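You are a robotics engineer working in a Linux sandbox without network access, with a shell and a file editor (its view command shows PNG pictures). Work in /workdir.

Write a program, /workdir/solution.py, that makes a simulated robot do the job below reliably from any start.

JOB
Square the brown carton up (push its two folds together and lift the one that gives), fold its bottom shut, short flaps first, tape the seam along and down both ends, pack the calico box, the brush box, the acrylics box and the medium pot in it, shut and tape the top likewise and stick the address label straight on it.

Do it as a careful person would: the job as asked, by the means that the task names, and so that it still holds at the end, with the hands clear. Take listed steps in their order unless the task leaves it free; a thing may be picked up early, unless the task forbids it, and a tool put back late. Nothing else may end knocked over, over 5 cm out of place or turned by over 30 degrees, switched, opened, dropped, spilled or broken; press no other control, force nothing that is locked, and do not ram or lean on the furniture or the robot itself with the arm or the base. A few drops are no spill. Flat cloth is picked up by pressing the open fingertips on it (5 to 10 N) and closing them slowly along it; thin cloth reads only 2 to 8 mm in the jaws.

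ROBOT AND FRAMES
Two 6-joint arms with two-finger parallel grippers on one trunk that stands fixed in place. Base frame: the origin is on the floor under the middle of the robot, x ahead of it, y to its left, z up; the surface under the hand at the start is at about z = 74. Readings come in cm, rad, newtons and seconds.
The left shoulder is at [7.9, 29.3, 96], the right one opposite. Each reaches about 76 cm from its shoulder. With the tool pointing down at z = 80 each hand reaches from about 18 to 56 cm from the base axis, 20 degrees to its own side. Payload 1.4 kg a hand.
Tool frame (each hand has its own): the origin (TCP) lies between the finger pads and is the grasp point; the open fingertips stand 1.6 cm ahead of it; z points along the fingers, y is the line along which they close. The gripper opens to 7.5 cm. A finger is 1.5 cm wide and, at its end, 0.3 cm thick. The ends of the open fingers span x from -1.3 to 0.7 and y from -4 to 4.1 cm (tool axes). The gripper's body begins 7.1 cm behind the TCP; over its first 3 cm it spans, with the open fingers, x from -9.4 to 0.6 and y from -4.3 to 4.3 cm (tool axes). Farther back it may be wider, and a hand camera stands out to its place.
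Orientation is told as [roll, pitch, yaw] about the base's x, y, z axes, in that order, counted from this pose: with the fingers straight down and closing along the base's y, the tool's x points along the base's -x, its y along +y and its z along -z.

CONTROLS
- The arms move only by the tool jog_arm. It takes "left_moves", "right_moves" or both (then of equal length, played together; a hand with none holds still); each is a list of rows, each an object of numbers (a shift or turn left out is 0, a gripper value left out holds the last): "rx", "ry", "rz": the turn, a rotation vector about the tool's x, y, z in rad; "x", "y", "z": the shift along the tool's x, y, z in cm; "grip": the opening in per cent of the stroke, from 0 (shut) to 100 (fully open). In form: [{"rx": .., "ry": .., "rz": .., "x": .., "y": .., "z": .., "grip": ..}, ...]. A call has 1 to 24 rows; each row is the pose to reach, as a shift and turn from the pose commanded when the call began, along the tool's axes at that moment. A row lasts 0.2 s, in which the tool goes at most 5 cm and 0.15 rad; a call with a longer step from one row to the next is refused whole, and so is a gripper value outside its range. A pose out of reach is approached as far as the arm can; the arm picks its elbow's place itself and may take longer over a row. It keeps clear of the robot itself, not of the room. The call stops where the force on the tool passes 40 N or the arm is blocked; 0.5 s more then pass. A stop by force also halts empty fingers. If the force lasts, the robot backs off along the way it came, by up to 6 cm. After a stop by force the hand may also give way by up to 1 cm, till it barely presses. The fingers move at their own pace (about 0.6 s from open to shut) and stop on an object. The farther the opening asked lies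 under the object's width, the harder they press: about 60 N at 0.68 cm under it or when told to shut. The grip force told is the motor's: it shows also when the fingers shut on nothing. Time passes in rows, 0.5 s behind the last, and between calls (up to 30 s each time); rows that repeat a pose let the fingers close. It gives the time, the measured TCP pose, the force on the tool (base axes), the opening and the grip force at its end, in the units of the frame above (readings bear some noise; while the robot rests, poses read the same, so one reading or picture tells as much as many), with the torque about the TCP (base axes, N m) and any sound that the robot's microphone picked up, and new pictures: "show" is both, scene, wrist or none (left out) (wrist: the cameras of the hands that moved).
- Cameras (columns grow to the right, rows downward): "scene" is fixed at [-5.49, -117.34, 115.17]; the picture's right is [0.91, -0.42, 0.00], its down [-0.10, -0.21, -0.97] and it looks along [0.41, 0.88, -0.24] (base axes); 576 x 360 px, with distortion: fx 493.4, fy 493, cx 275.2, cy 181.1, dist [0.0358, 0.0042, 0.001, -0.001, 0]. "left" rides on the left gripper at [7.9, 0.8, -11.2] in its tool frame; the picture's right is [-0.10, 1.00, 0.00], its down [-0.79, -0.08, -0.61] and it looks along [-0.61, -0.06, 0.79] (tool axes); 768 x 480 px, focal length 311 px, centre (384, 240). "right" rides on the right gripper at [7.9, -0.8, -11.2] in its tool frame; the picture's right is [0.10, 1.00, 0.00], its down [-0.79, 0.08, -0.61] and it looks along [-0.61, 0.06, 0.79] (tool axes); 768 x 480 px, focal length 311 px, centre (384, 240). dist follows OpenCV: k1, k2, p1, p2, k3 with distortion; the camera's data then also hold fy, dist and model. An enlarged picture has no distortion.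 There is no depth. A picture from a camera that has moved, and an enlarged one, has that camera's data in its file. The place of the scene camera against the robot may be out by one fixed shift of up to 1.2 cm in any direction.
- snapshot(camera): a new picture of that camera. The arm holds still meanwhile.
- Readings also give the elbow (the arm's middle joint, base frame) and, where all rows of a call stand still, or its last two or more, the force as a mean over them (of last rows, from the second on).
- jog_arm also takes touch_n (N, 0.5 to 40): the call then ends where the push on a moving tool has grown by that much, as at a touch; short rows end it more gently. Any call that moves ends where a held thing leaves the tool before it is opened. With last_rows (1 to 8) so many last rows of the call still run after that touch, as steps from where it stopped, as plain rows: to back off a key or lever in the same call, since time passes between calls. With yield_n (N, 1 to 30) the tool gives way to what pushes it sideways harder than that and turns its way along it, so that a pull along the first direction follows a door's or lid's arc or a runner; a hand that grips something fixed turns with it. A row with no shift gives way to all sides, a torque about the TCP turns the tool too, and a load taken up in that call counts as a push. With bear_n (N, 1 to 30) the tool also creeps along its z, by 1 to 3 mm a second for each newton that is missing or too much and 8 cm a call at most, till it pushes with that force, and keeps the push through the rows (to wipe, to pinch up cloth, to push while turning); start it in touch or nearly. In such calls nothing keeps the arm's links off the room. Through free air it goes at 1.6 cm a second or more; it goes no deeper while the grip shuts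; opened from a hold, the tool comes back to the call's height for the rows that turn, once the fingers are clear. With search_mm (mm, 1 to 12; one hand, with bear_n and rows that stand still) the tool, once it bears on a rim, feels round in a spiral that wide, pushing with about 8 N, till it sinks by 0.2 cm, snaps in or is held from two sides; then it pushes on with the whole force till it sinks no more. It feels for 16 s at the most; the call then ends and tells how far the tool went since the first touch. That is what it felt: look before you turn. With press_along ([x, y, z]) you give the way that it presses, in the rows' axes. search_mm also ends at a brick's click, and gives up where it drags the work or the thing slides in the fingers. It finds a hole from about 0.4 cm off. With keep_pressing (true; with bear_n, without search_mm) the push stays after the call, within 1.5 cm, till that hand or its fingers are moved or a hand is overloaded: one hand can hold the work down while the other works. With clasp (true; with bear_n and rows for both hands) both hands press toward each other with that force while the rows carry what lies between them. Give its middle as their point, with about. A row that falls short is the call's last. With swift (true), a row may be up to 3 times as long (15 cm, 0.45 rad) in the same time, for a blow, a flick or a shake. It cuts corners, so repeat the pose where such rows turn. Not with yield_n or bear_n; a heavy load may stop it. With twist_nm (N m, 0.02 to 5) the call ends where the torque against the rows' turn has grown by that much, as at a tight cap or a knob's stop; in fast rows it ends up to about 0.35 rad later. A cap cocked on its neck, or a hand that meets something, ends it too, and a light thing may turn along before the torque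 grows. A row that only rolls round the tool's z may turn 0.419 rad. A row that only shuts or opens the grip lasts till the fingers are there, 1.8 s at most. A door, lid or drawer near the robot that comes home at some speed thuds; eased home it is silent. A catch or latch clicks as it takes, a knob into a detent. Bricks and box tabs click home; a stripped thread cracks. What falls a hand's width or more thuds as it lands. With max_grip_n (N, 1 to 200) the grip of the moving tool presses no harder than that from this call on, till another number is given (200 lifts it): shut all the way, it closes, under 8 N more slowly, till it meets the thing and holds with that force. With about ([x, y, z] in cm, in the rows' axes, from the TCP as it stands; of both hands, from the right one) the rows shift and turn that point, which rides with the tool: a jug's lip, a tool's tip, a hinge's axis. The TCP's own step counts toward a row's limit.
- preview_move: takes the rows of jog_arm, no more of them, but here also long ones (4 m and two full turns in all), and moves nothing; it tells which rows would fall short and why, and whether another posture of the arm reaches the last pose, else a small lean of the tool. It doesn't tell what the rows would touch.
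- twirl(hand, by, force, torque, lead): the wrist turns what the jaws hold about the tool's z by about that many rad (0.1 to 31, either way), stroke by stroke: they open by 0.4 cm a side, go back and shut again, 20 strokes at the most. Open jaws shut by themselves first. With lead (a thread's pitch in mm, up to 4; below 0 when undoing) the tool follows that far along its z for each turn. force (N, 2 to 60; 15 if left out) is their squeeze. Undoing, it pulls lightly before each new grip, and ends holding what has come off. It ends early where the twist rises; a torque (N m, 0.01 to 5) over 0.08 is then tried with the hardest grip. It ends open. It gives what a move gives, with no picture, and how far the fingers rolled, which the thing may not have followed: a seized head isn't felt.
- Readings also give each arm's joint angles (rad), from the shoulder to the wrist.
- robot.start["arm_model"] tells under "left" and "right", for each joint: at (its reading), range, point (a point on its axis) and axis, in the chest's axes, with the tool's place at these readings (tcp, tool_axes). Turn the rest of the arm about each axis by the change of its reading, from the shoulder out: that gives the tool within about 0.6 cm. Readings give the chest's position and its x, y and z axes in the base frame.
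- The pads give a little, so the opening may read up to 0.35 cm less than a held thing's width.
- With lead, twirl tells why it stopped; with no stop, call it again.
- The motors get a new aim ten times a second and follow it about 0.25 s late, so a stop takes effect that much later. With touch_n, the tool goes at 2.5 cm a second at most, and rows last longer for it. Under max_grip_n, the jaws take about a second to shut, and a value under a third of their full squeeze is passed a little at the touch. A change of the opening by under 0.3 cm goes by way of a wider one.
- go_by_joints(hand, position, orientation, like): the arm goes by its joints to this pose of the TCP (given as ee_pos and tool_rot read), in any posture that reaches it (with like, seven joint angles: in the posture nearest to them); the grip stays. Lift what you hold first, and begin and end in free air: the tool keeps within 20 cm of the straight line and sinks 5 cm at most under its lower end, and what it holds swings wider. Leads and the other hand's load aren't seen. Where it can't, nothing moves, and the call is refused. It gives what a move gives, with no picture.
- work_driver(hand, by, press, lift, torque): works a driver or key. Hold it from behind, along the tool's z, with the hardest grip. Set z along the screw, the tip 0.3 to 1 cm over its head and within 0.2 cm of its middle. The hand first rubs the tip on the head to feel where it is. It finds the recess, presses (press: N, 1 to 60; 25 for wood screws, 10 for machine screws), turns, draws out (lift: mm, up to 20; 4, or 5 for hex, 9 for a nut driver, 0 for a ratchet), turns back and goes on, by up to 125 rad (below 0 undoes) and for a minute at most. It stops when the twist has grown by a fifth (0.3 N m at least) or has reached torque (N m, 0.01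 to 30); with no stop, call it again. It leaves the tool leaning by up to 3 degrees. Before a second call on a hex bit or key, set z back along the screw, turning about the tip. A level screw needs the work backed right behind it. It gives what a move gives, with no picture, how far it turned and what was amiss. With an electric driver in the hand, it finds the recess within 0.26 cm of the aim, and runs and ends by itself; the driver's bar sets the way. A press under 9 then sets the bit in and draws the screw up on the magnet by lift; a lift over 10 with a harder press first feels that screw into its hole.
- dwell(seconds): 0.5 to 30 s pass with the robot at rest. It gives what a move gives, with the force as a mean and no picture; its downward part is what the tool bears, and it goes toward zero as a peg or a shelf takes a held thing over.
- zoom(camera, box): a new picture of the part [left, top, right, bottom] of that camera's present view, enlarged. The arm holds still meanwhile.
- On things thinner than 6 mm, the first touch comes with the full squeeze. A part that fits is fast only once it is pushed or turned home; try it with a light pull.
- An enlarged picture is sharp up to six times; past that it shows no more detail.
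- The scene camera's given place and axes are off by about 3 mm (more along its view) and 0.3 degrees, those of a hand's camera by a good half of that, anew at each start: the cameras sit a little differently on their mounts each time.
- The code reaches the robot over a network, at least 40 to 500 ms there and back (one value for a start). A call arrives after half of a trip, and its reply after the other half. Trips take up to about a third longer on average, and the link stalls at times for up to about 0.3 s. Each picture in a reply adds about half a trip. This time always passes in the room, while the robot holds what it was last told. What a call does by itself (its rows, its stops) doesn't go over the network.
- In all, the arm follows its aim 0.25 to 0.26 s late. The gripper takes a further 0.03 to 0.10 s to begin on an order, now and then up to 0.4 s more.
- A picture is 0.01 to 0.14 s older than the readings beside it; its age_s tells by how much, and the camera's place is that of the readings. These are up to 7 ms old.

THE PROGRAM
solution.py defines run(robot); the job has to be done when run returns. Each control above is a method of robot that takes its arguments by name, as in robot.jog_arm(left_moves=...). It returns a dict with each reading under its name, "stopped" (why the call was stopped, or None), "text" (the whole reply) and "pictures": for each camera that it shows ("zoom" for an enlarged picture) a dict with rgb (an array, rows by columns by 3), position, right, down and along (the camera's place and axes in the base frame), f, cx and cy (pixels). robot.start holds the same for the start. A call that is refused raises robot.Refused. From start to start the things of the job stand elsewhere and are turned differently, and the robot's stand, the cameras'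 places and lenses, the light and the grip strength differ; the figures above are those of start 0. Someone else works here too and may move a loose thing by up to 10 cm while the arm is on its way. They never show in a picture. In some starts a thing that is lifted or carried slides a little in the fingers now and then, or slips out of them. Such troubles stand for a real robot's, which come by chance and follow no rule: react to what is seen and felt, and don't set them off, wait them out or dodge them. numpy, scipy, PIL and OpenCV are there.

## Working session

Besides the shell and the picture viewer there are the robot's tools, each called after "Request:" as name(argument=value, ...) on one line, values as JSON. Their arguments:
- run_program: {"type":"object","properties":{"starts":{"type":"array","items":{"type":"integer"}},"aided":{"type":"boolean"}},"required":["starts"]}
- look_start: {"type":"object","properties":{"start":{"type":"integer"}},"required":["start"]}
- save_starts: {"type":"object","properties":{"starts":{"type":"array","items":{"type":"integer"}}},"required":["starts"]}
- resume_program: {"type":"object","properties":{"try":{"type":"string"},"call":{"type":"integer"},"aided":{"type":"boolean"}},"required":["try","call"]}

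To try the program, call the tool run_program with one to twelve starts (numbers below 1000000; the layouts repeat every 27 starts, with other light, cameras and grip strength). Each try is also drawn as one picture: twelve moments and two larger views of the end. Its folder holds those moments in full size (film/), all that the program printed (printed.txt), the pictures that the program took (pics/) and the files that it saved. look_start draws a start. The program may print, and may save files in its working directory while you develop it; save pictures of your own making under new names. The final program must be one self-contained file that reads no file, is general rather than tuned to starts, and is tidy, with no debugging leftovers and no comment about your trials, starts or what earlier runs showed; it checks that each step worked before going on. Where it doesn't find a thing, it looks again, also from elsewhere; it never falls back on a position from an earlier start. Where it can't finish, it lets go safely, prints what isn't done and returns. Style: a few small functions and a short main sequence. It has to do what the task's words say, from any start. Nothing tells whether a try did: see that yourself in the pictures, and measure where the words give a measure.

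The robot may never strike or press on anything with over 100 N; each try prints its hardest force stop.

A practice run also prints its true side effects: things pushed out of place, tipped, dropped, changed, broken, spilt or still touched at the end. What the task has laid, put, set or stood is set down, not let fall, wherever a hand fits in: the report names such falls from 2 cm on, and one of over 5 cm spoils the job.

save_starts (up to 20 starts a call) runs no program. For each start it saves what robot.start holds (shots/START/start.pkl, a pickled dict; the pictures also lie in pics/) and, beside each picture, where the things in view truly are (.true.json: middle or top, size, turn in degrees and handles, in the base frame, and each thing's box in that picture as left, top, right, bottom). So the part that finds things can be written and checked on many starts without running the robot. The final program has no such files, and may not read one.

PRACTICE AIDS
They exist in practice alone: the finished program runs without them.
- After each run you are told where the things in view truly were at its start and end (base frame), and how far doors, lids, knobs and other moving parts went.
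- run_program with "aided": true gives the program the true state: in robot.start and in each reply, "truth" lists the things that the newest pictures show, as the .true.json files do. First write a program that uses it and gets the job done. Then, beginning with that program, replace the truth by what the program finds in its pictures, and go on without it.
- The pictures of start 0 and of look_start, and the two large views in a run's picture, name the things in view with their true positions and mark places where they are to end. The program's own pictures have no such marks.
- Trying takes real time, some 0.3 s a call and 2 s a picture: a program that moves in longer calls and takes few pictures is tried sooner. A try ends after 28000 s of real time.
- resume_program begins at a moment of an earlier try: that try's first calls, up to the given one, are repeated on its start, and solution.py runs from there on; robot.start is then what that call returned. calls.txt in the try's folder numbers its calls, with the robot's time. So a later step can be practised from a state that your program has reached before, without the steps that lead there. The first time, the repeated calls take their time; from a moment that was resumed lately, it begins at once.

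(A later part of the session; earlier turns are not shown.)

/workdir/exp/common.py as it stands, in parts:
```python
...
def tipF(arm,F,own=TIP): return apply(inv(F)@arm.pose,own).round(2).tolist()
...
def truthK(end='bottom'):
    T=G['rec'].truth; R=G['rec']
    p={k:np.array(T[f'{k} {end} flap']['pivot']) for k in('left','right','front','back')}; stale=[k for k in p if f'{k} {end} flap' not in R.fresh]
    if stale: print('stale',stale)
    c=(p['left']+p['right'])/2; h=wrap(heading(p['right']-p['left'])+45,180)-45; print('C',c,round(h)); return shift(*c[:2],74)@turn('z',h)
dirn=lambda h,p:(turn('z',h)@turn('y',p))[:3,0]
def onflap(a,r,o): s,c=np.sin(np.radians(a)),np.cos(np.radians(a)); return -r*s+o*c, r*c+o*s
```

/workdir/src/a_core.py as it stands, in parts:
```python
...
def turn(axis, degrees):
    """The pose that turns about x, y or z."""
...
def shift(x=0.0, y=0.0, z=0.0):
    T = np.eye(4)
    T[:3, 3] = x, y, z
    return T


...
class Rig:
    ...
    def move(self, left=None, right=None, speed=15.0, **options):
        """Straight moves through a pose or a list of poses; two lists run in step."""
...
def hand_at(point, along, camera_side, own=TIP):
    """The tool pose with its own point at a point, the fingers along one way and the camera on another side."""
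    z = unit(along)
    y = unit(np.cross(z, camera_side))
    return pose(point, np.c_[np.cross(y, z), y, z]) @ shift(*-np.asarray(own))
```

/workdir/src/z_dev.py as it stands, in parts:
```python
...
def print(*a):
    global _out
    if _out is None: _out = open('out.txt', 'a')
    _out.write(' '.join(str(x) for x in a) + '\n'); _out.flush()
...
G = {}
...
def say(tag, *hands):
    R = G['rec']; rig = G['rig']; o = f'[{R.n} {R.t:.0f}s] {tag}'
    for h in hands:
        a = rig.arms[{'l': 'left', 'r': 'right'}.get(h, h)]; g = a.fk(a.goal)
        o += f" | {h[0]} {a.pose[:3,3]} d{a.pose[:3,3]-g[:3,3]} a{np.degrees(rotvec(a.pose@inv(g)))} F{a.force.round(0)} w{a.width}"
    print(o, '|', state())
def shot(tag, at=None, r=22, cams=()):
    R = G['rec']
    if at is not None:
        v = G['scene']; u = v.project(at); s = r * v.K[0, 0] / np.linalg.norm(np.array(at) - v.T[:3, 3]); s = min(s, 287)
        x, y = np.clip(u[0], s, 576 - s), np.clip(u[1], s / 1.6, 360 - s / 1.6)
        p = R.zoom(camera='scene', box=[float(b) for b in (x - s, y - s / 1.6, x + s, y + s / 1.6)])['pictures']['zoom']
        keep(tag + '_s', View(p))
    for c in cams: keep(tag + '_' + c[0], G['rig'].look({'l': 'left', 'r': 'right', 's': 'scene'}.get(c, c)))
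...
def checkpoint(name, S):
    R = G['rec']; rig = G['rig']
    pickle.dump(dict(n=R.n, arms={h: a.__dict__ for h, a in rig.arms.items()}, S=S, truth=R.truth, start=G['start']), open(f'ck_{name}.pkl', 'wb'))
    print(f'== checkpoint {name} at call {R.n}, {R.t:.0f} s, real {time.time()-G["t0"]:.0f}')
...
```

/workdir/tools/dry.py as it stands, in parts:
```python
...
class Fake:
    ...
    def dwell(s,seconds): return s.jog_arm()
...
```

```bash
cd /workdir && cat exp/e15.py exp/e16.py exp/e19.py exp/e20.py tools/dry.py tools/clash.py tools/body.py
```

```text
def experiment(rig,S):
    F=S['F']; L,R=rig.left,rig.right; at=[46,-14,88]
    c0,p0,c1,p1=np.array([48.65,-11.45,81.85]),-75,np.array([45.5,-16,86.3]),-45
    def K(c,psi,r): G['carton']=(shift(*c)@turn('z',psi)@turn('x',45+r),)
    def left(c,psi,r,d=0): return spit(c,psi)@shift(z=-11.35-d)@turn('z',r)@turn('y',30)@shift(*-TIP)
    def right(c,psi,d=0): return shift(*c)@turn('z',psi)@hand_at([11.35+d,0,0],[-0.42,0.75,-0.5],[0,-0.5,-0.75],TIP+[0,4.05,0])
    K(c0,p0,45)
    L.push=np.zeros(3)
    rig.move([shift(-4,0,6)@L.pose,shift(-6,16,10)@L.pose,shift(z=6)@left(c0,p0,45,4)],[shift(0,-3,2)@R.pose,right(c0,p0,4),right(c0,p0,3)]); say('around')
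    rig.move(left(c0,p0,45,1.5),right(c0,p0,1.5),grips=dict(left=7.5,right=7.5),hold=3); say('pre','l','r')
    rig.move(left(c0,p0,45,0),right(c0,p0,0),speed=3)
    def go(c,psi,r,n=1,f=6,**k):
        A=turn('z',psi)[:3,0]; L.push,R.push=f*A,-f*A; K(c,psi,r)
        c_,p_,r_=S.get('last',(c,psi,r)); S['last']=c,psi,r; s=np.linspace(0,1,n+1)[1:]; G['carton']=None if n>1 else G['carton']
        return rig.move([left(c_+(c-c_)*t,p_+(psi-p_)*t,r_+(r-r_)*t) for t in s],[right(c_+(c-c_)*t,p_+(psi-p_)*t) for t in s],speed=8,**k)
    go(c0,p0,45,f=3); go(c0,p0,45); shot('clasp',at,30); say('clasp','l','r')
    up=lambda c:np.r_[c[:2],90.5]
    go(up(c0),p0,45); shot('up',at,30); say('up','l','r')
    go(up(c1),p1,-45,n=9); shot('turned',at,30); say('turned','l','r')
    go(c1,p1,-45); shot('down',at,30); say('down','l','r')
    go(c1,p1,-45,f=0)
    while rig.move(left(c1,p1,-45,3),right(c1,p1,3),speed=5): pass
    rig.move(shift(z=14)@left(c1,p1,0,8),shift(z=6)@right(c1,p1,4)); shot('off',at,30,cams='ls'); say('off','l','r'); print(truthK())
    checkpoint('stand',S)
def experiment(rig,S):
    C=S['C']=shift(45.2,-16,74)@turn('z',-41); L,R=rig.left,rig.right; at=[46,-14,92]
    def K(s,l=0): G['carton']=(C@shift(z=12.3),(s,l))
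    def P(a,r=6,o=0.4):
        s,c=np.sin(np.radians(a)),np.cos(np.radians(a)); return np.array([11-r*s+o*c,0,16.8+r*c+o*s])
    pit=lambda p:(np.cos(np.radians(p)),-np.sin(np.radians(p)))
    def left(a,r=6):
        c,s=pit(np.interp(a,[80,130],[45,58])); return C@hand_at(P(a,r,1.0)*[-1,1,1],[c,0,s],[-1,0,0])
    def right(a,r=6):
        c,s=pit(np.interp(a,[0,90,130],[40,60,75])); return C@hand_at(P(a,r,0.7),[0,c,s],[0,-1,0])
    K(0)
    rig.move([left(-20),left(-20)],[shift(z=4)@right(-30),right(-20)],grips=dict(left=0,right=0),hold=3); say('pre','l','r')
    a0=-20
    for top in(30,60,90,110):
        K(top); rig.move([left(a) for a in range(a0+10,top+1,10)],[right(a) for a in range(a0+10,top+1,10)],speed=6,hold=3); a0=top
        shot(f'{top}',at,30,cams='r' if top>80 else ''); say(f'{top}','l','r')
        if top==90: checkpoint('90',S)
    rig.move([left(a) for a in (90,60,30)],[right(a) for a in (90,60,30)]); shot('b',cams='r'); say('back')
    for top in(130,160):
        K(top); rig.move([left(a) for a in range(60,top+1,10)],speed=6,hold=3); shot(f'{top}',cams='r'); say(f'{top}','l')
        rig.move([left(a) for a in range(top,29,-10)]);shot('b',cams='r'); say('back')
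def experiment(rig,S):
    C=S['C']; L,R=rig.left,rig.right; at=[45,-14,91]
    def K(s,l=0): G['carton']=(C@shift(z=12.3),(s,l))
    def P(a,r,o): u,z=onflap(a,r,o); return np.array([11+u,0,16.8+z])
    left=lambda a: C@hand_at(P(a,6,1.0)*[-1,1,1],dirn(0,np.interp(a,[80,130],[45,58])),[-1,0,0])
    right=lambda a: C@hand_at(P(a,6,0.7),dirn(90,np.interp(a,[0,90,130],[40,60,75])),[0,-1,0])
    K(110); L.push=R.push=np.array([0,0,-4.])
    rig.move([left(a) for a in (90,100,112)],[right(a) for a in (90,100,115)],speed=6); rig.robot.dwell(seconds=8)
    L.push=R.push=np.zeros(3)
    W=lambda z: C@hand_at([0,-3.7,z],dirn(90,76),[0,-1,0])
    def Q(a,r=5.8,o=0.9): u,z=onflap(a,r,o); return np.array([0,7.5+u,17.2+z])
    lleft=lambda a: C@hand_at(Q(a),dirn(np.interp(a,[0,60],[-35,-50]),np.interp(a,[0,90],[15,30])),[0,0,-1])
    lright=lambda a: C@hand_at(Q(a)*[1,-1,1],dirn(75,40),[0,0,-1])
    rig.move([left(60),left(0),left(-30)],[W(22),W(23),W(23)]); shot('back',at,30); say('back'); C=truthK(); K(72)
    rig.move([C@hand_at([-14,10,24],dirn(-20,25),[0,0,-1]),lleft(-12)],[W(22),W(21)],grips=dict(right=4.5)); say('pre','r'); checkpoint('w',S)
    rig.move(right=W(17.6),speed=5,hold=3); say('in','r')
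    for w in(6.2,6.6,7.0):
        rig.grip(15,right=w); say(f'open {w} f {rig.reply["right_grip_force"]}','r')
    shot('open',at,22,cams='r'); say('')
    K(90); R.push=np.array([0,0,-3.])
    rig.move(right=W(15.4),speed=3,hold=3); f=rig.reply["right_grip_force"]; shot('down',at,22,cams='r'); say(f'down f {f}','r')
    a0=-10
    for top in(20,40,60):
        n=5*np.array([0,-np.cos(np.radians(top)),-np.sin(np.radians(top))]); L.push=C[:3,:3]@n; R.push=C[:3,:3]@[0,-n[1]*.7,-3]
        rig.move([lleft(a) for a in range(a0+10,top+1,10)],[W(15.4) for a in range(a0+10,top+1,10)],speed=6,hold=3); a0=top
        shot(f'{top}',at,22); say(f'{top}','l','r')
    S['C']=C; checkpoint('60',S)
def experiment(rig,S):
    C=S['C']; L,R=rig.left,rig.right; at=[45,-14,91]
    def K(s,l=0): G['carton']=(C@shift(z=12.3),(s,l))
    def P(a,r,o): u,z=onflap(a,r,o); return np.array([11+u,0,16.8+z])
    left=lambda a: C@hand_at(P(a,6,1.0)*[-1,1,1],dirn(0,np.interp(a,[80,130],[45,58])),[-1,0,0])
    right=lambda a: C@hand_at(P(a,6,0.7),dirn(90,np.interp(a,[0,90,130],[40,60,75])),[0,-1,0])
    W=lambda z: C@hand_at([0,-1.2,z],dirn(90,60),[0,-1,0])
    def Q(a,r=5.8,o=0.9): u,z=onflap(a,r,o); return np.array([-5,7.5+u,17.2+z])
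    lleft=lambda a: C@hand_at(Q(a),dirn(np.interp(a,[0,60],[-35,-50]),np.interp(a,[0,90],[15,30])),[0,0,-1])
    lright=lambda a: C@hand_at(Q(a)*[1,-1,1],dirn(75,40),[0,0,-1])
    C=shift(44,-16.1,74)@turn('z',-43); K(72)
    rig.move(right=[W(21.5),W(17.8)],speed=6,hold=3); rig.grip(right=7.1); say('in','r'); w=R.width
    K(90); R.push=np.array([0,0,-6.])
    rig.move(right=W(15.2),speed=3,hold=4); shot('down',at,22); say(f'down','r')
    rig.grip(right=6.6); say('snap','r'); R.push=np.zeros(3); rig.move(right=W(14.9),speed=4); shot('w',at,22); say('w','r')
    a0=-10
    for top in(20,50):
        n=6*np.array([0,-np.cos(np.radians(top)),-np.sin(np.radians(top))]); L.push=C[:3,:3]@n; R.push=C[:3,:3]@[0,-n[1]*.8,-1]
        rig.move([lleft(a) for a in range(a0+10,top+1,10)],[W(14.9) for a in range(a0+10,top+1,10)],speed=6,hold=3); a0=top
        shot(f'{top}',at,22); say(f'{top}','l','r')
    S['C']=C; checkpoint('50',S)
    if not G.get('dry') and TR('back bottom flap')['now']<25: return
    L.push=np.array([0,0,-7.]); R.push=np.zeros(3); K(90,50)
    rig.move(lleft(50),W(15.4)); rig.grip(right=3); rig.move(right=[W(26.5),shift(z=5)@lright(-20),lright(-12)],grips=dict(right=0)); shot('out',at,22); say('out','l','r')
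    b0=-10
    for top in(50,80,100):
        n=6*np.array([0,-np.cos(np.radians(top)),-np.sin(np.radians(top))]); L.push=C[:3,:3]@n; R.push=C[:3,:3]@(n*[1,-1,1]); K(90,top)
        rig.move([lleft(max(a,50)) for a in range(b0+10,top+1,10)],[lright(a) for a in range(b0+10,top+1,10)],speed=6,hold=3); b0=top
        shot(f'{top}',at,22); say(f'{top}','l','r')
    L.push=R.push=np.array([0,0,-12.]); rig.move(lleft(105),lright(105)); rig.robot.dwell(seconds=6); shot('held',at,22); say('held','l','r')
    L.push=R.push=np.zeros(3); up=shift(z=8)
    rig.move(up@lleft(70),up@lright(70)); shot('b',at,22,cams='r'); say('back'); S['C']=truthK()
    checkpoint('long',S)
# dry run of solution.py with an ideal robot (reach and clearance check)
import sys,pickle,os,numpy as np,re
os.makedirs('/workdir/tmp/dry',exist_ok=True);os.chdir('/workdir/tmp/dry');open('out.txt','w').close()
g={'__name__':'sol'};exec(compile(open('/workdir/solution.py').read(),'/workdir/solution.py','exec'),g)
c=dict(g)
for f in('body','clash'): exec(open(f'/workdir/tools/{f}.py').read(),c)
ck=pickle.load(open(g['RESUME'],'rb')); G=g['G']; G['dry']=True
things=c['truth_bodies'](ck['truth'])
class Fake:
    class Refused(Exception): pass
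    def __init__(s):
        s.start=dict(ck['start']);s.start.pop('truth',None);s.a={h:g['Arm'](h,s.start) for h in g['HANDS']};s.q={h:ck['arms'][h]['aim'] for h in s.a};s.w={h:ck['arms'][h]['width'] for h in s.a}
    def jog_arm(s,**k):
        r=dict(s.start,text='',stopped=None); Q={}
        for h,a in s.a.items():
            T=a.fk(s.q[h]);worst=9;A=G['rig'].arms[h];Q[h]=[]
            for m in k.get(h+'_moves',[]):
                s.q[h],room=a.ik(T@g['pose']([m['x'],m['y'],m['z']],g['matrix']([m['rx'],m['ry'],m['rz']])));s.w[h]=m.get('grip',s.w[h]/.075)*.075
                Q[h].append(s.q[h])
                if room<worst: worst,qq=room,s.q[h]
            if worst<0.03: r['text']+=f'limit {h} {qq.round(2).tolist()}\n'
            lag=A.lead*g['FRICTION']/(g['FRICTION']+g['PLAY'])+A.strain(A.goal)
            Q[h]=[q-lag+A.offset-A.bias for q in Q[h] or [s.q[h]]]
            r[h+'_joint angles']=list(np.insert(s.q[h]-lag-A.bias,2,0));r[h+'_gripper_width']=max(s.w[h],2.1 if h=='right' and G.get('held') is not None else 0)
        env=dict(things); env.update(c['carton_bodies'](*G['carton']) if G.get('carton') else {}); W={}
        n=max(map(len,Q.values()))
        for i in sorted(set(list(range(1,n,2))+[n-1])):
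            B={h:c['arm_bodies'](G['rig'].arms[h],Q[h][min(i,len(Q[h])-1)],r[h+'_gripper_width'],G.get('held') if h=='right' else None) for h in Q}
            D={'LR':(c['nearest'](B['left'],B['right']),3)}
            for h in B:
                D[h[0]+'E']=c['nearest'](B[h],env,('tipA','tipB','groller')),0.8; D[h[0]+'T']=c['lowest'](B[h],('tipA','tipB')),1.0; D[h[0]+'K']=c['nearest'](B[h],c['TRUNK'],('upper',)),3
                D[h[0]+'G']=c['nearest']({k:B[h][k] for k in('tipA','tipB')},things),0.8
            for key,(d,lim) in D.items():
                if d[0]<lim and (key not in W or d<W[key]): W[key]=d
        for key,d in W.items(): r['text']+=f'{key} {d[0]:.1f} {d[1]}-{d[2]}\n'
        return r
    def snapshot(s,camera): return dict(pictures=ck['start']['pictures'])
    def zoom(s,camera,box): return dict(pictures={'zoom':ck['start']['pictures']['scene']})
    def dwell(s,seconds): return s.jog_arm()
g['keep']=lambda *a:None
g['run'](Fake())
L=open('out.txt').read().split('\n')
for i,l in enumerate(L):
    if not l.startswith(('[','==')) or '!!' in L[i-1]: print(l[:200 if not l.startswith('[') else 24])
from scipy.spatial import ConvexHull
class Cvx:
    def __init__(s,P,step=1.2):
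        P=np.array(P,float); h=ConvexHull(P); s.eq=np.unique(h.equations.round(4),axis=0); pts=[P[h.vertices]]
        E={}
        for f,e in zip(h.simplices,h.equations):
            for a,b in((0,1),(1,2),(0,2)): E.setdefault(tuple(sorted((f[a],f[b]))),[]).append(e)
        for (a,b),e in E.items():
            if len(e)==2 and abs(e[0][:3]@e[1][:3])>0.999: continue
            n=int(np.linalg.norm(P[a]-P[b])/step); pts.append(np.linspace(P[a],P[b],n+2)[1:-1])
        s.pts=np.concatenate(pts); s.c=P.mean(0); s.r=np.linalg.norm(P-s.c,axis=1).max(); s.P=P
def cdist(A,TA,B,TB,cut=4):
    D=inv(TB)@TA
    d=np.linalg.norm(apply(D,A.c)-B.c)-A.r-B.r
    if d>cut: return d
    return min((apply(D,A.pts)@B.eq[:,:3].T+B.eq[:,3]).max(1).min(),(apply(inv(D),B.pts)@A.eq[:,:3].T+A.eq[:,3]).max(1).min())
_c={}
LINKS=dict(upper=(1,corners((-3.2,-4,-3),(3.2,4,29.5))),fore=(2,corners((-8.6,-2.8,2),(-3.4,2.8,22))),elbow=(2,corners((-8.6,-4,-3),(3,4,6))),j4=(3,cyl(1,(0,0,0),3.1,-3.6,3.6)),j5=(3,cyl(0,(0,0,7.4),3.1,-9,-3)),br=(3,corners((-7,-3.5,-1),(0,3.5,5))))
LINKS={k:(i,Cvx(p)) for k,(i,p) in LINKS.items()}
GUNP={k:Cvx(p) for k,p in dict(ghandle=corners((-15.35,-2.8,1),(-3.4,-.6,4.8)),groll=cyl(2,(3.7,1,0),5.3,0,5.8),groller=cyl(2,(14.15,-5.05,0),1.2,0.2,5.3),gplate=np.array([[x,y,z] for x,y in((-3.8,2.8),(-3.8,-2.4),(14,-5.4),(12.5,-2.3)) for z in(0,.3)])).items()}
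def arm_bodies(arm,q,w,held=None):
    f=[shift(*arm.drift)@a for a in frames_of(arm.hand,q)]; key=(arm.hand,round(w,1))
    if key not in _c: _c[key]={k:Cvx(p) for k,p in tool_parts(arm.hand,w).items()}
    B={k:(c,f[i]) for k,(i,c) in LINKS.items()}; B.update({k:(c,f[6]) for k,c in _c[key].items()})
    if held is not None: B.update({k:(c,f[6]@held) for k,c in GUNP.items()})
    return B
TRUNK={'trunk':(Cvx(cyl(2,(0,0,0),6,60,135)),np.eye(4)),'beam':(Cvx(corners((-4,-36,80),(11,36,90))),np.eye(4))}
def nearest(A,B,skip=()):
    return min(((cdist(*a,*b),ka,kb) for ka,a in A.items() if ka not in skip for kb,b in B.items()),default=(99,'',''))
def lowest(A,skip=()): return min((apply(T,c.P)[:,2].min()-74,k,'table') for k,(c,T) in A.items() if k not in skip)
_W={}
def carton_bodies(K,up=(0,0),down=(0,0)):
    # K: centre of the walls, x along the length, z toward 'up' flaps; (short,long) angles
    B={}
    for n,a,half,wid in(('far',0,11.35,7.5),('lft',90,7.85,11),('near',180,11.35,7.5),('rgt',270,7.85,11)):
        if wid not in _W: _W[wid]=Cvx(corners((-.35,-wid,-4.8),(0,wid,4.8))),Cvx(corners((-.35,-wid+.3,0),(0,wid-.3,7.3)))
        T=K@turn('z',a)@shift(half); B['w'+n]=(_W[wid][0],T)
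        B['u'+n]=(_W[wid][1],T@shift(z=4.8)@turn('y',-up[wid>8])); B['d'+n]=(_W[wid][1],T@turn('x',180)@shift(z=4.8)@turn('y',-down[wid>8]))
    return B
def truth_bodies(T):
    return {k:(Cvx(corners(-np.array(t['size'])/2-1e-2,np.array(t['size'])/2)),shift(*t['centre'])@turn('z',t['yaw'])) for k,t in T.items() if k in('calico box','brush box','acrylics box','medium pot','label feeder','address label')}
# boxes (frame index, lo, hi) of the arm; frames: 0 J1,1 upper,2 fore,3 J4,4 J5,5 J6,6 tool
def frames_of(hand,q):
    s=1 if hand=='right' else -1; d=np.degrees(q)
    links=[shift(6,-30*s,96)@turn('z',s*d[0]),shift(2)@turn('y',d[1]),shift(z=26.4)@turn('y',d[2]),shift(-6,0,24.5)@turn('y',d[3]),shift(z=7.4)@turn('x',s*(d[4]-90)),turn('z',s*d[5]),shift(4.4,0,16.63)]
    return list(itertools.accumulate(links,np.matmul))
def corners(lo,hi): return np.array([[a,b,c] for a in(lo[0],hi[0]) for b in(lo[1],hi[1]) for c in(lo[2],hi[2])],float)
def cyl(axis,c,r,a,b):
    o=[]
    for t in np.arange(10)*np.pi/5:
        for e in(a,b):
            p=np.array(c,float); p[axis]=e; p[(axis+1)%3]+=r*np.cos(t); p[(axis+2)%3]+=r*np.sin(t); o.append(p)
    return np.array(o)
def tool_parts(hand,w):
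    s=1 if hand=='left' else -1; h=w/2
    tipp=np.r_[corners((-1.0,h,1.7),(0.6,h+.3,1.7)),corners((-2.9,h,-2),(0.6,h+.8,-2))]
    base=np.r_[corners((-2.9,h,-2),(0.6,h+.8,-2)),corners((-9.2,h,-7.1),(0.6,h+2.1,-6.3))]
    return dict(tipA=tipp,tipB=tipp*[1,-1,1],finA=base,finB=base*[1,-1,1],body=corners((-9.4,-4.4,-10),(0.6,4.4,-7.1)),motor=cyl(2,(-4.4,0,0),2.95,-19.5,-10),
      cam=corners((7.1,0.8*s-1.1,-12.9),(9.6,0.8*s+1.1,-10.4)),stalk=corners((-2,0.4*s-.8,-12),(8,0.4*s+.8,-11)))
def parts(hand,q,w):
    f=frames_of(hand,q)
    P=dict(upper=apply(f[1],corners((-3.2,-4,-3),(3.2,4,29.5))),fore=apply(f[2],corners((-8.6,-2.8,2),(-3.4,2.8,22))),elbow=apply(f[2],corners((-8.6,-4,-3),(3,4,6))),
      j4=apply(f[3],cyl(1,(0,0,0),3.1,-3.6,3.6)),j5=apply(f[3],cyl(0,(0,0,7.4),3.1,-9,-3)),br=apply(f[3],corners((-7,-3.5,-1),(0,3.5,5))))
    P.update({k:apply(f[6],v) for k,v in tool_parts(hand,w).items()}); return P
def draw_parts(im,v,P,col=(0,255,0)):
    for p in P.values(): cv2.polylines(im,[cv2.convexHull(v.project(p).astype(np.int32))],True,col,1,cv2.LINE_AA)
```

View /workdir/start0/pics/000_scene.png

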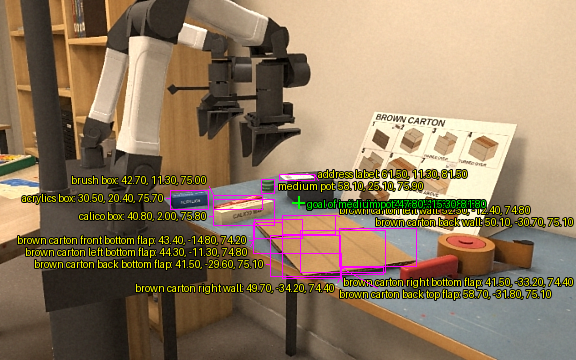

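```bash
cd /workdir && cat > exp/e21.py <<'E'
def experiment(rig,S):
    C=S['C']=shift(45.2,-16,74)@turn('z',-41); L,R=rig.left,rig.right; at=[45,-14,92]; H=16.8
    def K(s,l=0): G['carton']=(C@shift(z=12.3),(s,l))
    def P(a,r,o,y): u,z=onflap(a,r,o); return np.array([11+u,y,H+z])
    def left(a,roll=0,w=7.5): return C@shift(*P(a,4.8,0.5,-2.8)*[-1,1,1])@turn('x',-roll)@hand_at([0,0,0],dirn(0,27),[0,0,-1],[0.5,w/2+.15,1.6])
    right=lambda a: C@hand_at(P(a,5.5,0.7,1.5),dirn(90,np.interp(a,[0,90,130],[40,68,75])),[0,-1,0])
    K(0)
    rig.move([shift(-2,2,2)@left(-30),left(-20)],[shift(z=4)@right(-30),right(-20)],grips=dict(left=7.5,right=0),hold=3); say('pre','l','r')
    K(60); rig.move([left(a) for a in range(-10,61,10)],[right(a) for a in range(-10,61,10)],speed=6,hold=0); say('60','l','r')
    K(100); L.push=np.array([0,0,-6.]); R.push=np.array([0,0,-5.])
    rig.move([left(a) for a in range(70,101,10)],[right(a) for a in range(70,101,10)],speed=6,hold=3); shot('100',at,22,cams='r'); say('100','l','r')
    checkpoint('100',S)
    rig.move([left(100,r) for r in range(10,51,10)],speed=6,hold=3); shot('roll',at,22,cams='r'); say('roll','l','r')
    rig.move([left(100,55,w) for w in (6.5,5.5,4.5,3.5)],speed=2,grips=dict(left=[7.5,3.5]),hold=1); shot('shut',at,22,cams='r'); say('shut','l','r')
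    checkpoint('f',S)
E
./mk exp/e21.py runs/024_start22/ck_stand.pkl
```

```text
04:37:05
   [75] !! rE 0.6 finA-ufar
[75 0s] pre | l [ 30.1 -
   [80] !! lE -0.2 body-ulft
[82 0s] roll | l [ 36.8 
   [83] !! lE -0.9 body-ulft
[85 0s] shut | l [ 37.8 
end 85 calls 0 s real 0 cpu 1
```

Request:
resume_program(try="024_start22", call=74, aided=true)

```text
start 22: the program ran to its end; ended at 154 s after 11 calls; force stops 0; side effects: kit carton right bottom is still touched; kit carton front bottom is still touched; picture: runs/033_start22/film.png
truly, at the start (base frame, cm): brown carton middle [47.9, -12.0, 74.2], turned -74.0 degrees; calico box middle [40.2, 4.0, 75.8], turned 16.0 degrees; brown carton inside top [43.8, -13.2, 81.8], turned -74.0 degrees; brush box middle [38.2, 10.7, 75.0], turned 16.0 degrees; acrylics box middle [27.9, 18.3, 75.7], turned -150.0 degrees; medium pot middle [46.8, 27.6, 75.9], turned 43.0 degrees; address label middle [56.1, 14.8, 81.5], turned -74.0 degrees; brown carton left bottom flap middle [39.0, -10.9, 74.8], turned to 0.0 degrees (shut 90.0, open 0.0); brown carton front bottom flap middle [39.6, -14.4, 74.2], turned to 0.0 degrees (shut 90.0, open 0.0); brown carton left wall middle [46.9, -8.7, 74.8], turned to 2.0 degrees (shut 90.0, open 0.0); brown carton back bottom flap middle [43.7, -28.8, 75.1], turned to 0.0 degrees (shut 90.0, open 0.0); label feeder middle [59.8, 15.8, 77.7], turned -74.0 degrees; brown carton left top flap middle [54.8, -6.4, 74.8], turned to 0.0 degrees (shut 90.0, open 0.0); brown carton right bottom flap middle [45.1, -32.1, 74.4], turned to -0.0 degrees (shut 90.0, open 0.0); brown carton back wall middle [52.0, -26.4, 75.1], turned to 178.0 degrees (shut 90.0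, open 0.0); brown carton front top flap middle [56.2, -9.7, 74.2], turned to 0.0 degrees (shut 90.0, open 0.0)
truly, at the end (base frame, cm): brown carton middle [41.5, -21.9, 86.4], turned -42.0 degrees; acrylics box middle [27.9, 18.3, 75.7], turned -150.0 degrees; address label middle [56.1, 14.8, 81.5], turned -74.0 degrees; brown carton right bottom flap middle [51.8, -21.1, 90.1], turned to 101.6 degrees (shut 90.0, open 0.0); brown carton left bottom flap middle [40.9, -10.8, 92.0], turned to 72.2 degrees (shut 90.0, open 0.0); brown carton right wall middle [54.7, -23.4, 86.4], turned to 92.5 degrees (shut 90.0, open 0.0); brown carton front bottom flap middle [42.2, -21.1, 94.9], turned to 16.6 degrees (shut 90.0, open 0.0); brown carton back bottom flap middle [51.3, -10.0, 95.0], turned to -0.9 degrees (shut 90.0, open 0.0); brown carton back wall middle [51.3, -10.0, 86.4], turned to 87.5 degrees (shut 90.0, open 0.0); brown carton left wall middle [38.1, -8.5, 86.4], turned to 92.5 degrees (shut 90.0, open 0.0); brown carton right top flap middle [54.7, -23.4, 78.2], turned to -0.0 degrees (shut 90.0, open 0.0); brown carton front top flap middle [41.4, -22.0, 77.8], turned to -2.3 degrees (shut 90.0, open 0.0); carton leaflet middle [82.1, -12.1, 87.3], turned -74.0 degrees; red tape gun middle [62.5, -49.0, 76.9], turned 26.0 degrees; label feeder middle [59.8, 15.8, 77.7], turned -74.0 degrees
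truly, parts that move: brown carton left bottom flap turns from 90 (shut) to 0 (open) degrees: 0 at the start, 0 to 118.3 on the way, 72.2 at the end; brown carton front bottom flap turns from 90 (shut) to 0 (open) degrees: 0 at the start, 0 to 17.7 on the way, 16.6 at the end; brown carton left wall turns from 90 (shut) to 0 (open) degrees: 2 at the start, 2 to 92.5 on the way, 92.5 at the end; brown carton back bottom flap turns from 90 (shut) to 0 (open) degrees: 0 at the start, -0.9 to 0.9 on the way, -0.9 at the end; brown carton left top flap turns from 90 (shut) to 0 (open) degrees: 0 at the start, 0 to 0 on the way, 0 at the end; brown carton right bottom flap turns from 90 (shut) to 0 (open) degrees: -0 at the start, -0 to 101.6 on the way, 101.6 at the end; brown carton back wall turns from 90 (shut) to 0 (open) degrees: 178 at the start, 87.5 to 178 on the way, 87.5 at the end; brown carton front top flap turns from 90 (shut) to 0 (open) degrees: 0 at the start, -2.3 to 0.2 on the way, -2.3 at the end
```

```bash
cd /workdir && ./show 2 640
```

```text
04:37:49
## runs/033_start22
[75 141s] pre | l [ 30.2 -11.5  95.8] d[ 0.1  0.2 -0.5] a[ 0.8  0.1 -0.4] F[-2.  2. -0.] w7.46 | r [ 55.6 -25.   96.4] d[ 0.1 -0.1 -0.1] a[-0.5  0.  -0.5] F[ 2. -1.  0.] w0.0 | C[39.6, -21.2, 86.4] y-41 t90 W 83 97 83 B l0 r1 f0 b1 T l-0? r-0 f-0 b1
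[76 143s] 60 | l [ 34.4 -15.3  95.6] d[-0.2  0.3  0.8] a[ 0.9 -1.1 -0.1] F[-5.  5.  4.] w7.46 | r [ 53.3 -21.8  97.2] d[ 2.9 -1.7  1.8] a[-2.7 -7.9 -1.7] F[ 0. -3.  2.] w0.0 | C[41.9, -22.7, 86.4] y-39 t90 W 91 89 91 B l34 r30 f0 b1 T l-0? r-0 f-0 b1
[79 146s] 100 | l [ 35.6 -15.6  90.7] d[ 0.3  0.7 -1. ] a[ 3.2 -1.3 -1.2] F[-1. -0.  8.] w7.46 | r [ 50.5 -19.6  91.6] d[ 0.7 -0.5 -0.4] a[-2.1 -1.5 -0.5] F[-0. -1.  2.] w0.0 | C[41.6, -22.6, 86.4] y-39 t90 W 92 88 92 B l118 r100 f0 b1 T l-0? r-0 f-0 b1
== checkpoint 100 at call 79, 146 s, real 7
[82 150s] roll | l [ 36.2 -14.7  94.5] d[-0.5 -0.2  0.3] a[-0.3 -2.6 -2.1] F[-1. -1.  8.] w7.46 | r [ 50.  -19.5  91.4] d[ 0.2 -0.4 -0.6] a[-2.3 -0.3 -0.6] F[-1. -1.  2.] w0.0 | C[41.2, -22.5, 86.4] y-40 t90 W 92 88 92 B l96 r101 f15 b-1 T l-0? r-0 f0 b1
   [83] !! stopped in row 11 (left hand): the arm was blocked (hand on something outside); the commanded pose is now the measured one
[85 154s] shut | l [ 36.3 -14.9  96.2] d[0. 0. 0.] a[0. 0. 0.] F[-1. -0.  2.] w3.5 | r [ 50.1 -19.4  91.4] d[ 0.3 -0.3 -0.5] a[-2.  -0.4 -0.5] F[1. 0. 2.] w0.0 | C[41.5, -21.9, 86.4] y-42 t90 W 92 88 92 B l72 r102 f17 b-1 T l-0? r-0 f-2 b3
== checkpoint f at call 85, 154 s, real 17
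end 85 calls 154 s real 17 cpu 1
```

View /workdir/tmp/a.png

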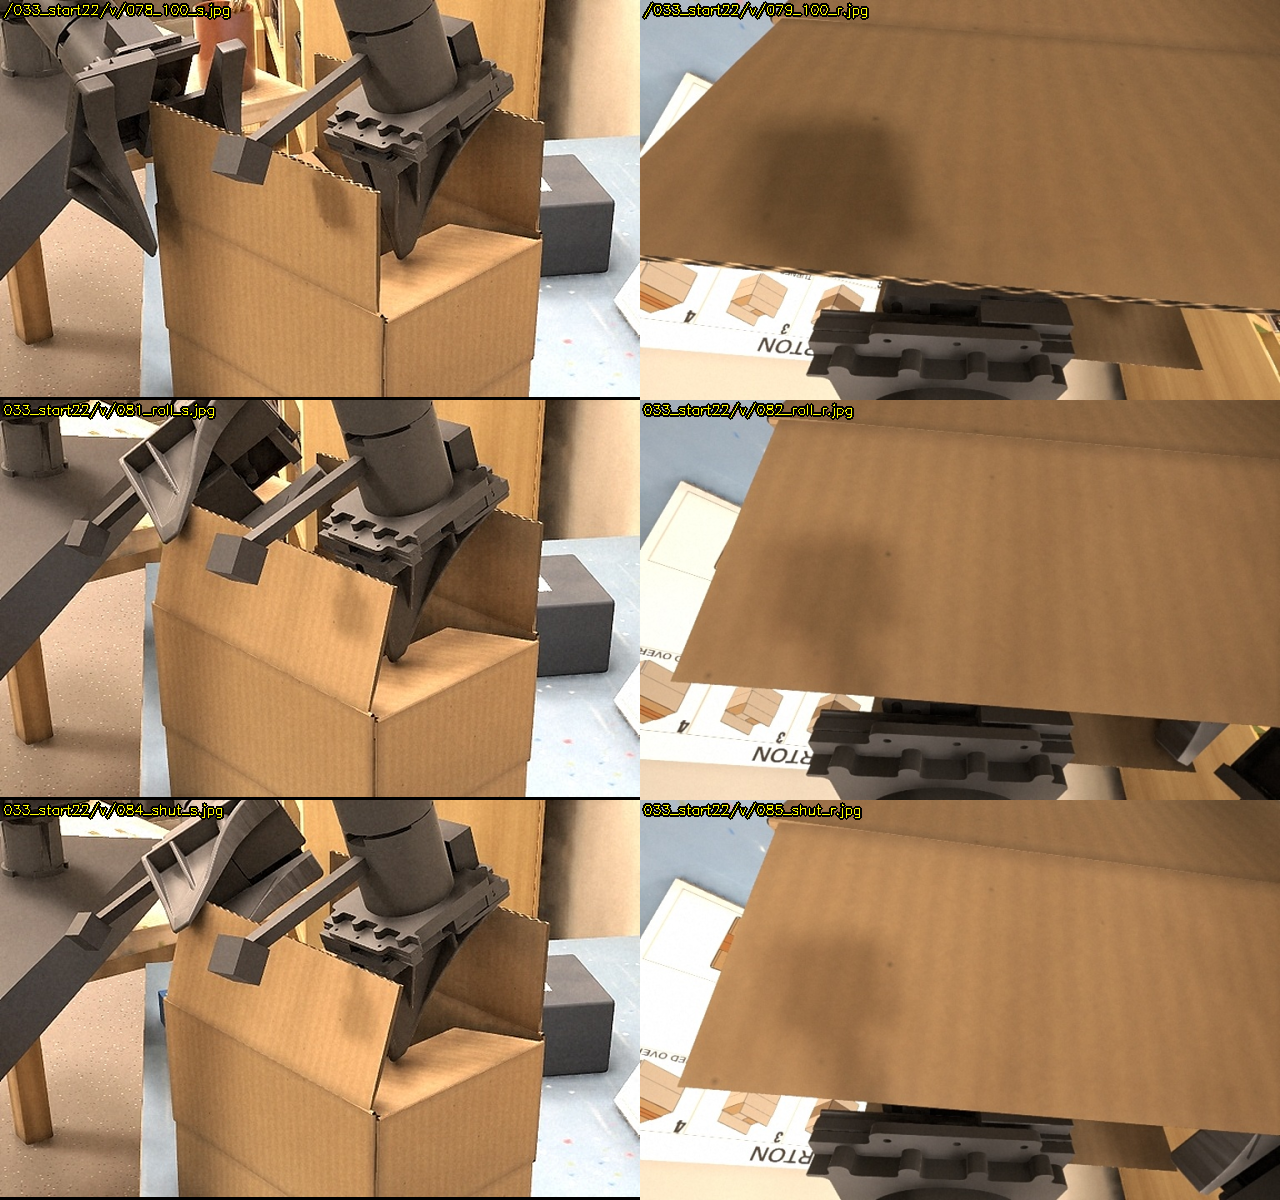

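```bash
cd /workdir && cat > exp/e22.py <<'E'
def experiment(rig,S):
    C=S['C']; L,R=rig.left,rig.right; at=[36,-14,96]; H=16.8
    def P(a,r,o,y): u,z=onflap(a,r,o); return np.array([11+u,y,H+z])
    def left(a,roll=0,w=7.5): return C@shift(*P(a,4.8,0.5,-2.8)*[-1,1,1])@turn('x',-roll)@hand_at([0,0,0],dirn(0,27),[0,0,-1],[0.5,w/2+.15,1.6])
    shot('0',at,12,cams='l')
    rig.move([left(100,r) for r in range(10,31,10)],speed=6,hold=3); shot('roll',at,12,cams='l'); say('roll','l','r')
    rig.move([left(100,r) for r in range(40,51,10)],speed=6,hold=3); shot('roll',at,12,cams='l'); say('roll','l','r')
    if not G.get('dry'):
        C=truthK()
        for p in([0.5,3.9,1.6],[0.5,-3.75,1.6],[-9,-3.75,-7],[0.5,-3.75,-7],[0.5,0,-7.1]): print(p,tipF(L,C,p))
        print(tipF(R,C),tipF(R,C,[.6,0,-7.1]))
E
./mk exp/e22.py runs/033_start22/ck_100.pkl
```

```text
04:38:12
end 87 calls 0 s real 0 cpu 1
```

Request:
resume_program(try="033_start22", call=79, aided=true)

```text
start 22: the program ran to its end; ended at 152 s after 8 calls; force stops 0; side effects: kit carton left bottom is still touched; kit carton right bottom is still touched; kit carton front bottom is still touched; kit carton back bottom is still touched; picture: runs/034_start22/film.png
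truly, at the start (base frame, cm): brown carton middle [47.9, -12.0, 74.2], turned -74.0 degrees; calico box middle [40.2, 4.0, 75.8], turned 16.0 degrees; brown carton inside top [43.8, -13.2, 81.8], turned -74.0 degrees; brush box middle [38.2, 10.7, 75.0], turned 16.0 degrees; acrylics box middle [27.9, 18.3, 75.7], turned -150.0 degrees; medium pot middle [46.8, 27.6, 75.9], turned 43.0 degrees; address label middle [56.1, 14.8, 81.5], turned -74.0 degrees; brown carton left bottom flap middle [39.0, -10.9, 74.8], turned to 0.0 degrees (shut 90.0, open 0.0); brown carton front bottom flap middle [39.6, -14.4, 74.2], turned to 0.0 degrees (shut 90.0, open 0.0); brown carton left wall middle [46.9, -8.7, 74.8], turned to 2.0 degrees (shut 90.0, open 0.0); brown carton back bottom flap middle [43.7, -28.8, 75.1], turned to 0.0 degrees (shut 90.0, open 0.0); label feeder middle [59.8, 15.8, 77.7], turned -74.0 degrees; brown carton left top flap middle [54.8, -6.4, 74.8], turned to 0.0 degrees (shut 90.0, open 0.0); brown carton right bottom flap middle [45.1, -32.1, 74.4], turned to -0.0 degrees (shut 90.0, open 0.0); brown carton back wall middle [52.0, -26.4, 75.1], turned to 178.0 degrees (shut 90.0, open 0.0); brown carton front top flap middle [56.2, -9.7, 74.2], turned to 0.0 degrees (shut 90.0, open 0.0)
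truly, at the end (base frame, cm): brown carton middle [41.1, -22.5, 86.4], turned -40.0 degrees; address label middle [56.1, 14.8, 81.5], turned -74.0 degrees; brown carton right bottom flap middle [51.5, -21.3, 90.1], turned to 101.5 degrees (shut 90.0, open 0.0); brown carton left bottom flap middle [40.3, -11.6, 90.4], turned to 96.3 degrees (shut 90.0, open 0.0); brown carton right wall middle [54.5, -23.5, 86.4], turned to 91.9 degrees (shut 90.0, open 0.0); brown carton front bottom flap middle [41.8, -21.7, 94.9], turned to 15.8 degrees (shut 90.0, open 0.0); brown carton left wall middle [37.3, -9.2, 86.4], turned to 91.9 degrees (shut 90.0, open 0.0); brown carton back bottom flap middle [50.6, -10.3, 95.0], turned to -1.1 degrees (shut 90.0, open 0.0); brown carton back wall middle [50.6, -10.3, 86.4], turned to 88.2 degrees (shut 90.0, open 0.0); brown carton right top flap middle [54.4, -23.6, 78.2], turned to -0.0 degrees (shut 90.0, open 0.0); brown carton front top flap middle [41.1, -22.5, 77.8], turned to 0.1 degrees (shut 90.0, open 0.0); brown carton left top flap middle [37.3, -9.2, 78.1], turned to -0.0 degrees (shut 90.0, open 0.0); carton leaflet middle [82.1, -12.1, 87.3], turned -74.0 degrees; red tape gun middle [62.5, -49.0, 76.9], turned 26.0 degrees; label feeder middle [59.8, 15.8, 77.7], turned -74.0 degrees
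truly, parts that move: brown carton left bottom flap turns from 90 (shut) to 0 (open) degrees: 0 at the start, 0 to 118.3 on the way, 96.3 at the end; brown carton front bottom flap turns from 90 (shut) to 0 (open) degrees: 0 at the start, 0 to 15.8 on the way, 15.8 at the end; brown carton left wall turns from 90 (shut) to 0 (open) degrees: 2 at the start, 2 to 92.4 on the way, 91.9 at the end; brown carton back bottom flap turns from 90 (shut) to 0 (open) degrees: 0 at the start, -1.1 to 0.9 on the way, -1.1 at the end; brown carton left top flap turns from 90 (shut) to 0 (open) degrees: 0 at the start, 0 to 0 on the way, -0 at the end; brown carton right bottom flap turns from 90 (shut) to 0 (open) degrees: -0 at the start, -0 to 101.5 on the way, 101.5 at the end; brown carton back wall turns from 90 (shut) to 0 (open) degrees: 178 at the start, 87.6 to 178 on the way, 88.2 at the end; brown carton front top flap turns from 90 (shut) to 0 (open) degrees: 0 at the start, -0.3 to 0.1 on the way, 0.1 at the end
```

```bash
cd /workdir && ./show 2 640
```

```text
04:38:55
## runs/034_start22
[84 149s] roll | l [ 36.  -15.   93.2] d[ 0.1  0.4 -0.2] a[ 1.6 -1.8 -0.8] F[-0. -1.  8.] w7.49 | r [ 50.  -19.7  91.4] d[ 0.2 -0.6 -0.6] a[-2.3 -0.2 -0.7] F[-2. -2.  1.] w0.0 | C[41.2, -22.5, 86.4] y-40 t90 W 92 88 92 B l109 r101 f10 b1 T l-0 r-0 f0 b1
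[87 152s] roll | l [ 36.3 -14.6  94.6] d[-0.4 -0.1  0.4] a[-0.2 -2.3 -2.3] F[-1.  0.  9.] w7.46 | r [ 49.9 -19.5  91.3] d[ 0.2 -0.5 -0.6] a[-2.3 -0.1 -0.6] F[-1. -1.  2.] w0.0 | C[41.1, -22.5, 86.4] y-40 t90 W 92 88 92 B l96 r102 f16 b-1 T l-0 r-0 f0 b1
C [ 45.8 -16.4  90.8] -40
[0.5, 3.9, 1.6] [-7.02, -3.16, 16.89]
[0.5, -3.75, 1.6] [-7.49, -8.2, 22.62]
[-9, -3.75, -7] [-10.56, 1.26, 30.7]
[0.5, -3.75, -7] [-15.05, -4.84, 24.96]
[0.5, 0, -7.1] [-14.91, -2.33, 22.18]
[5.21, 1.03, 15.92] [4.89, -2.58, 23.88]
end 87 calls 152 s real 10 cpu 0
```

View /workdir/tmp/a.png

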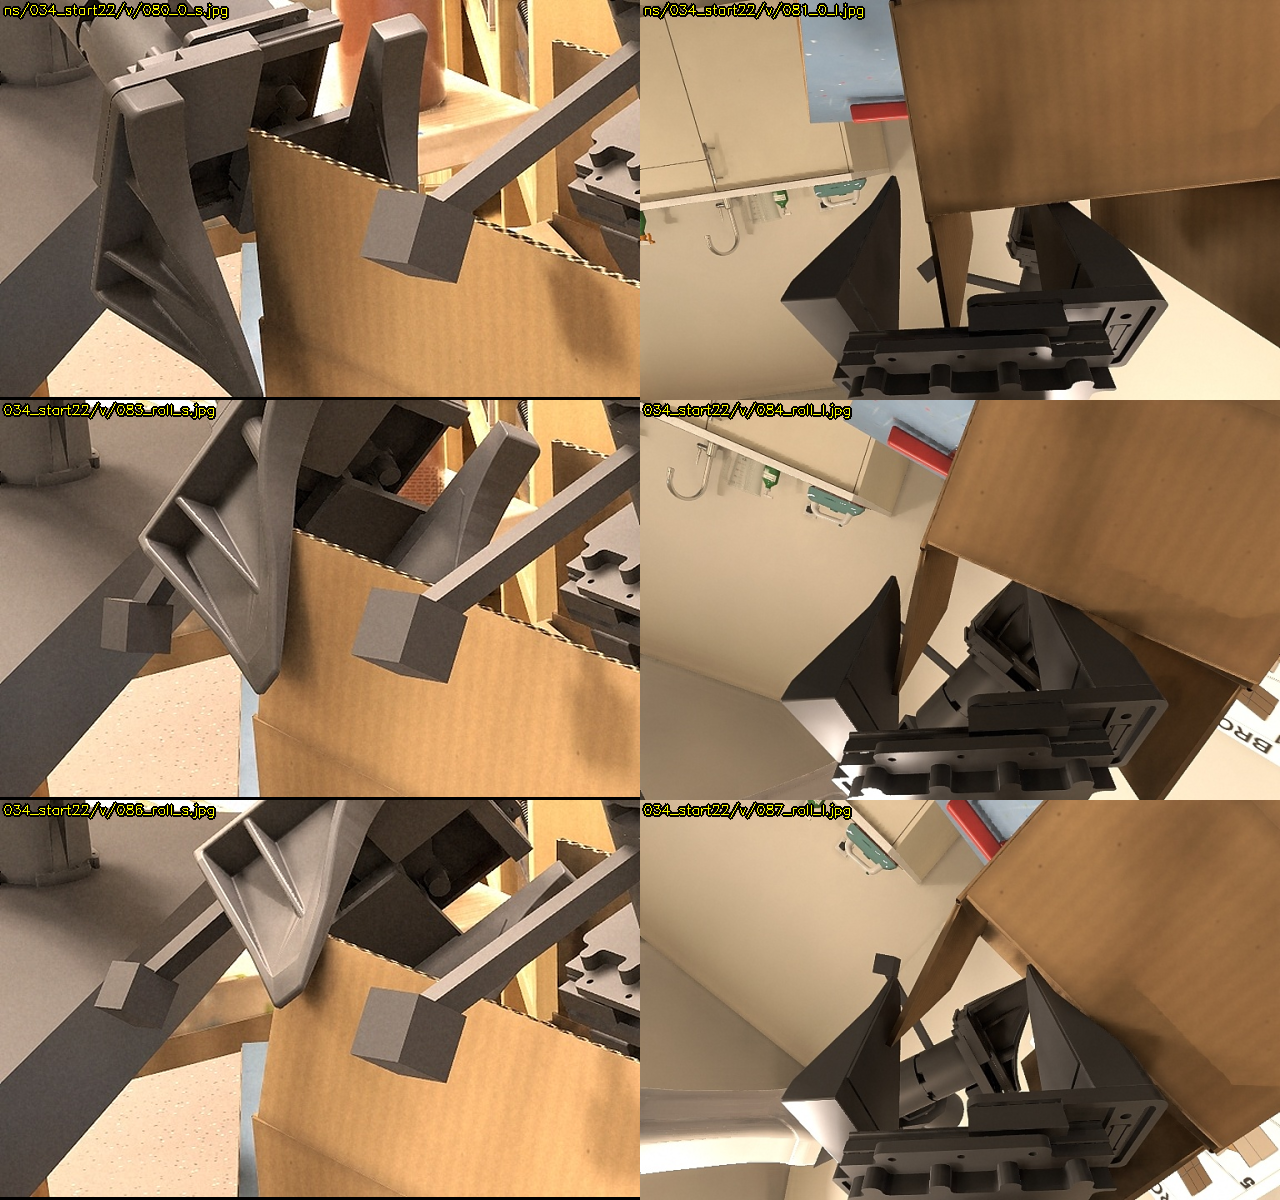

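```bash
cd /workdir && cat > exp/e22.py <<'E'
def experiment(rig,S):
    C=S['C']; L,R=rig.left,rig.right; at=[42,-14,94]; H=16.8
    def P(a,r,o,y): u,z=onflap(a,r,o); return np.array([11+u,y,H+z])
    def left(a,roll=0,w=7.5): return C@shift(*P(a,4.8,0.5,-2.8)*[-1,1,1])@turn('x',-roll)@hand_at([0,0,0],dirn(0,27),[0,0,-1],[0.5,w/2+.15,1.6])
    for way in([(0,7.5),(5,6.7),(10,6),(17,5.7),(25,5.4)],[(25,5.4),(33,5),(40,4.5),(46,3.8),(50,3.2),(52,2.6)]):
        s=np.linspace(0,len(way)-1,12); r,w=(np.interp(s,range(len(way)),c) for c in zip(*way))
        rig.move([left(100,*k) for k in zip(r,w)],grips=dict(left=w),hold=0); rig.robot.dwell(seconds=0.5); shot('roll',at,18,cams='l'); say('roll','l','r')
    checkpoint('f',S)
E
./mk exp/e22.py runs/033_start22/ck_100.pkl
```

```text
04:39:20
end 87 calls 0 s real 0 cpu 1
```

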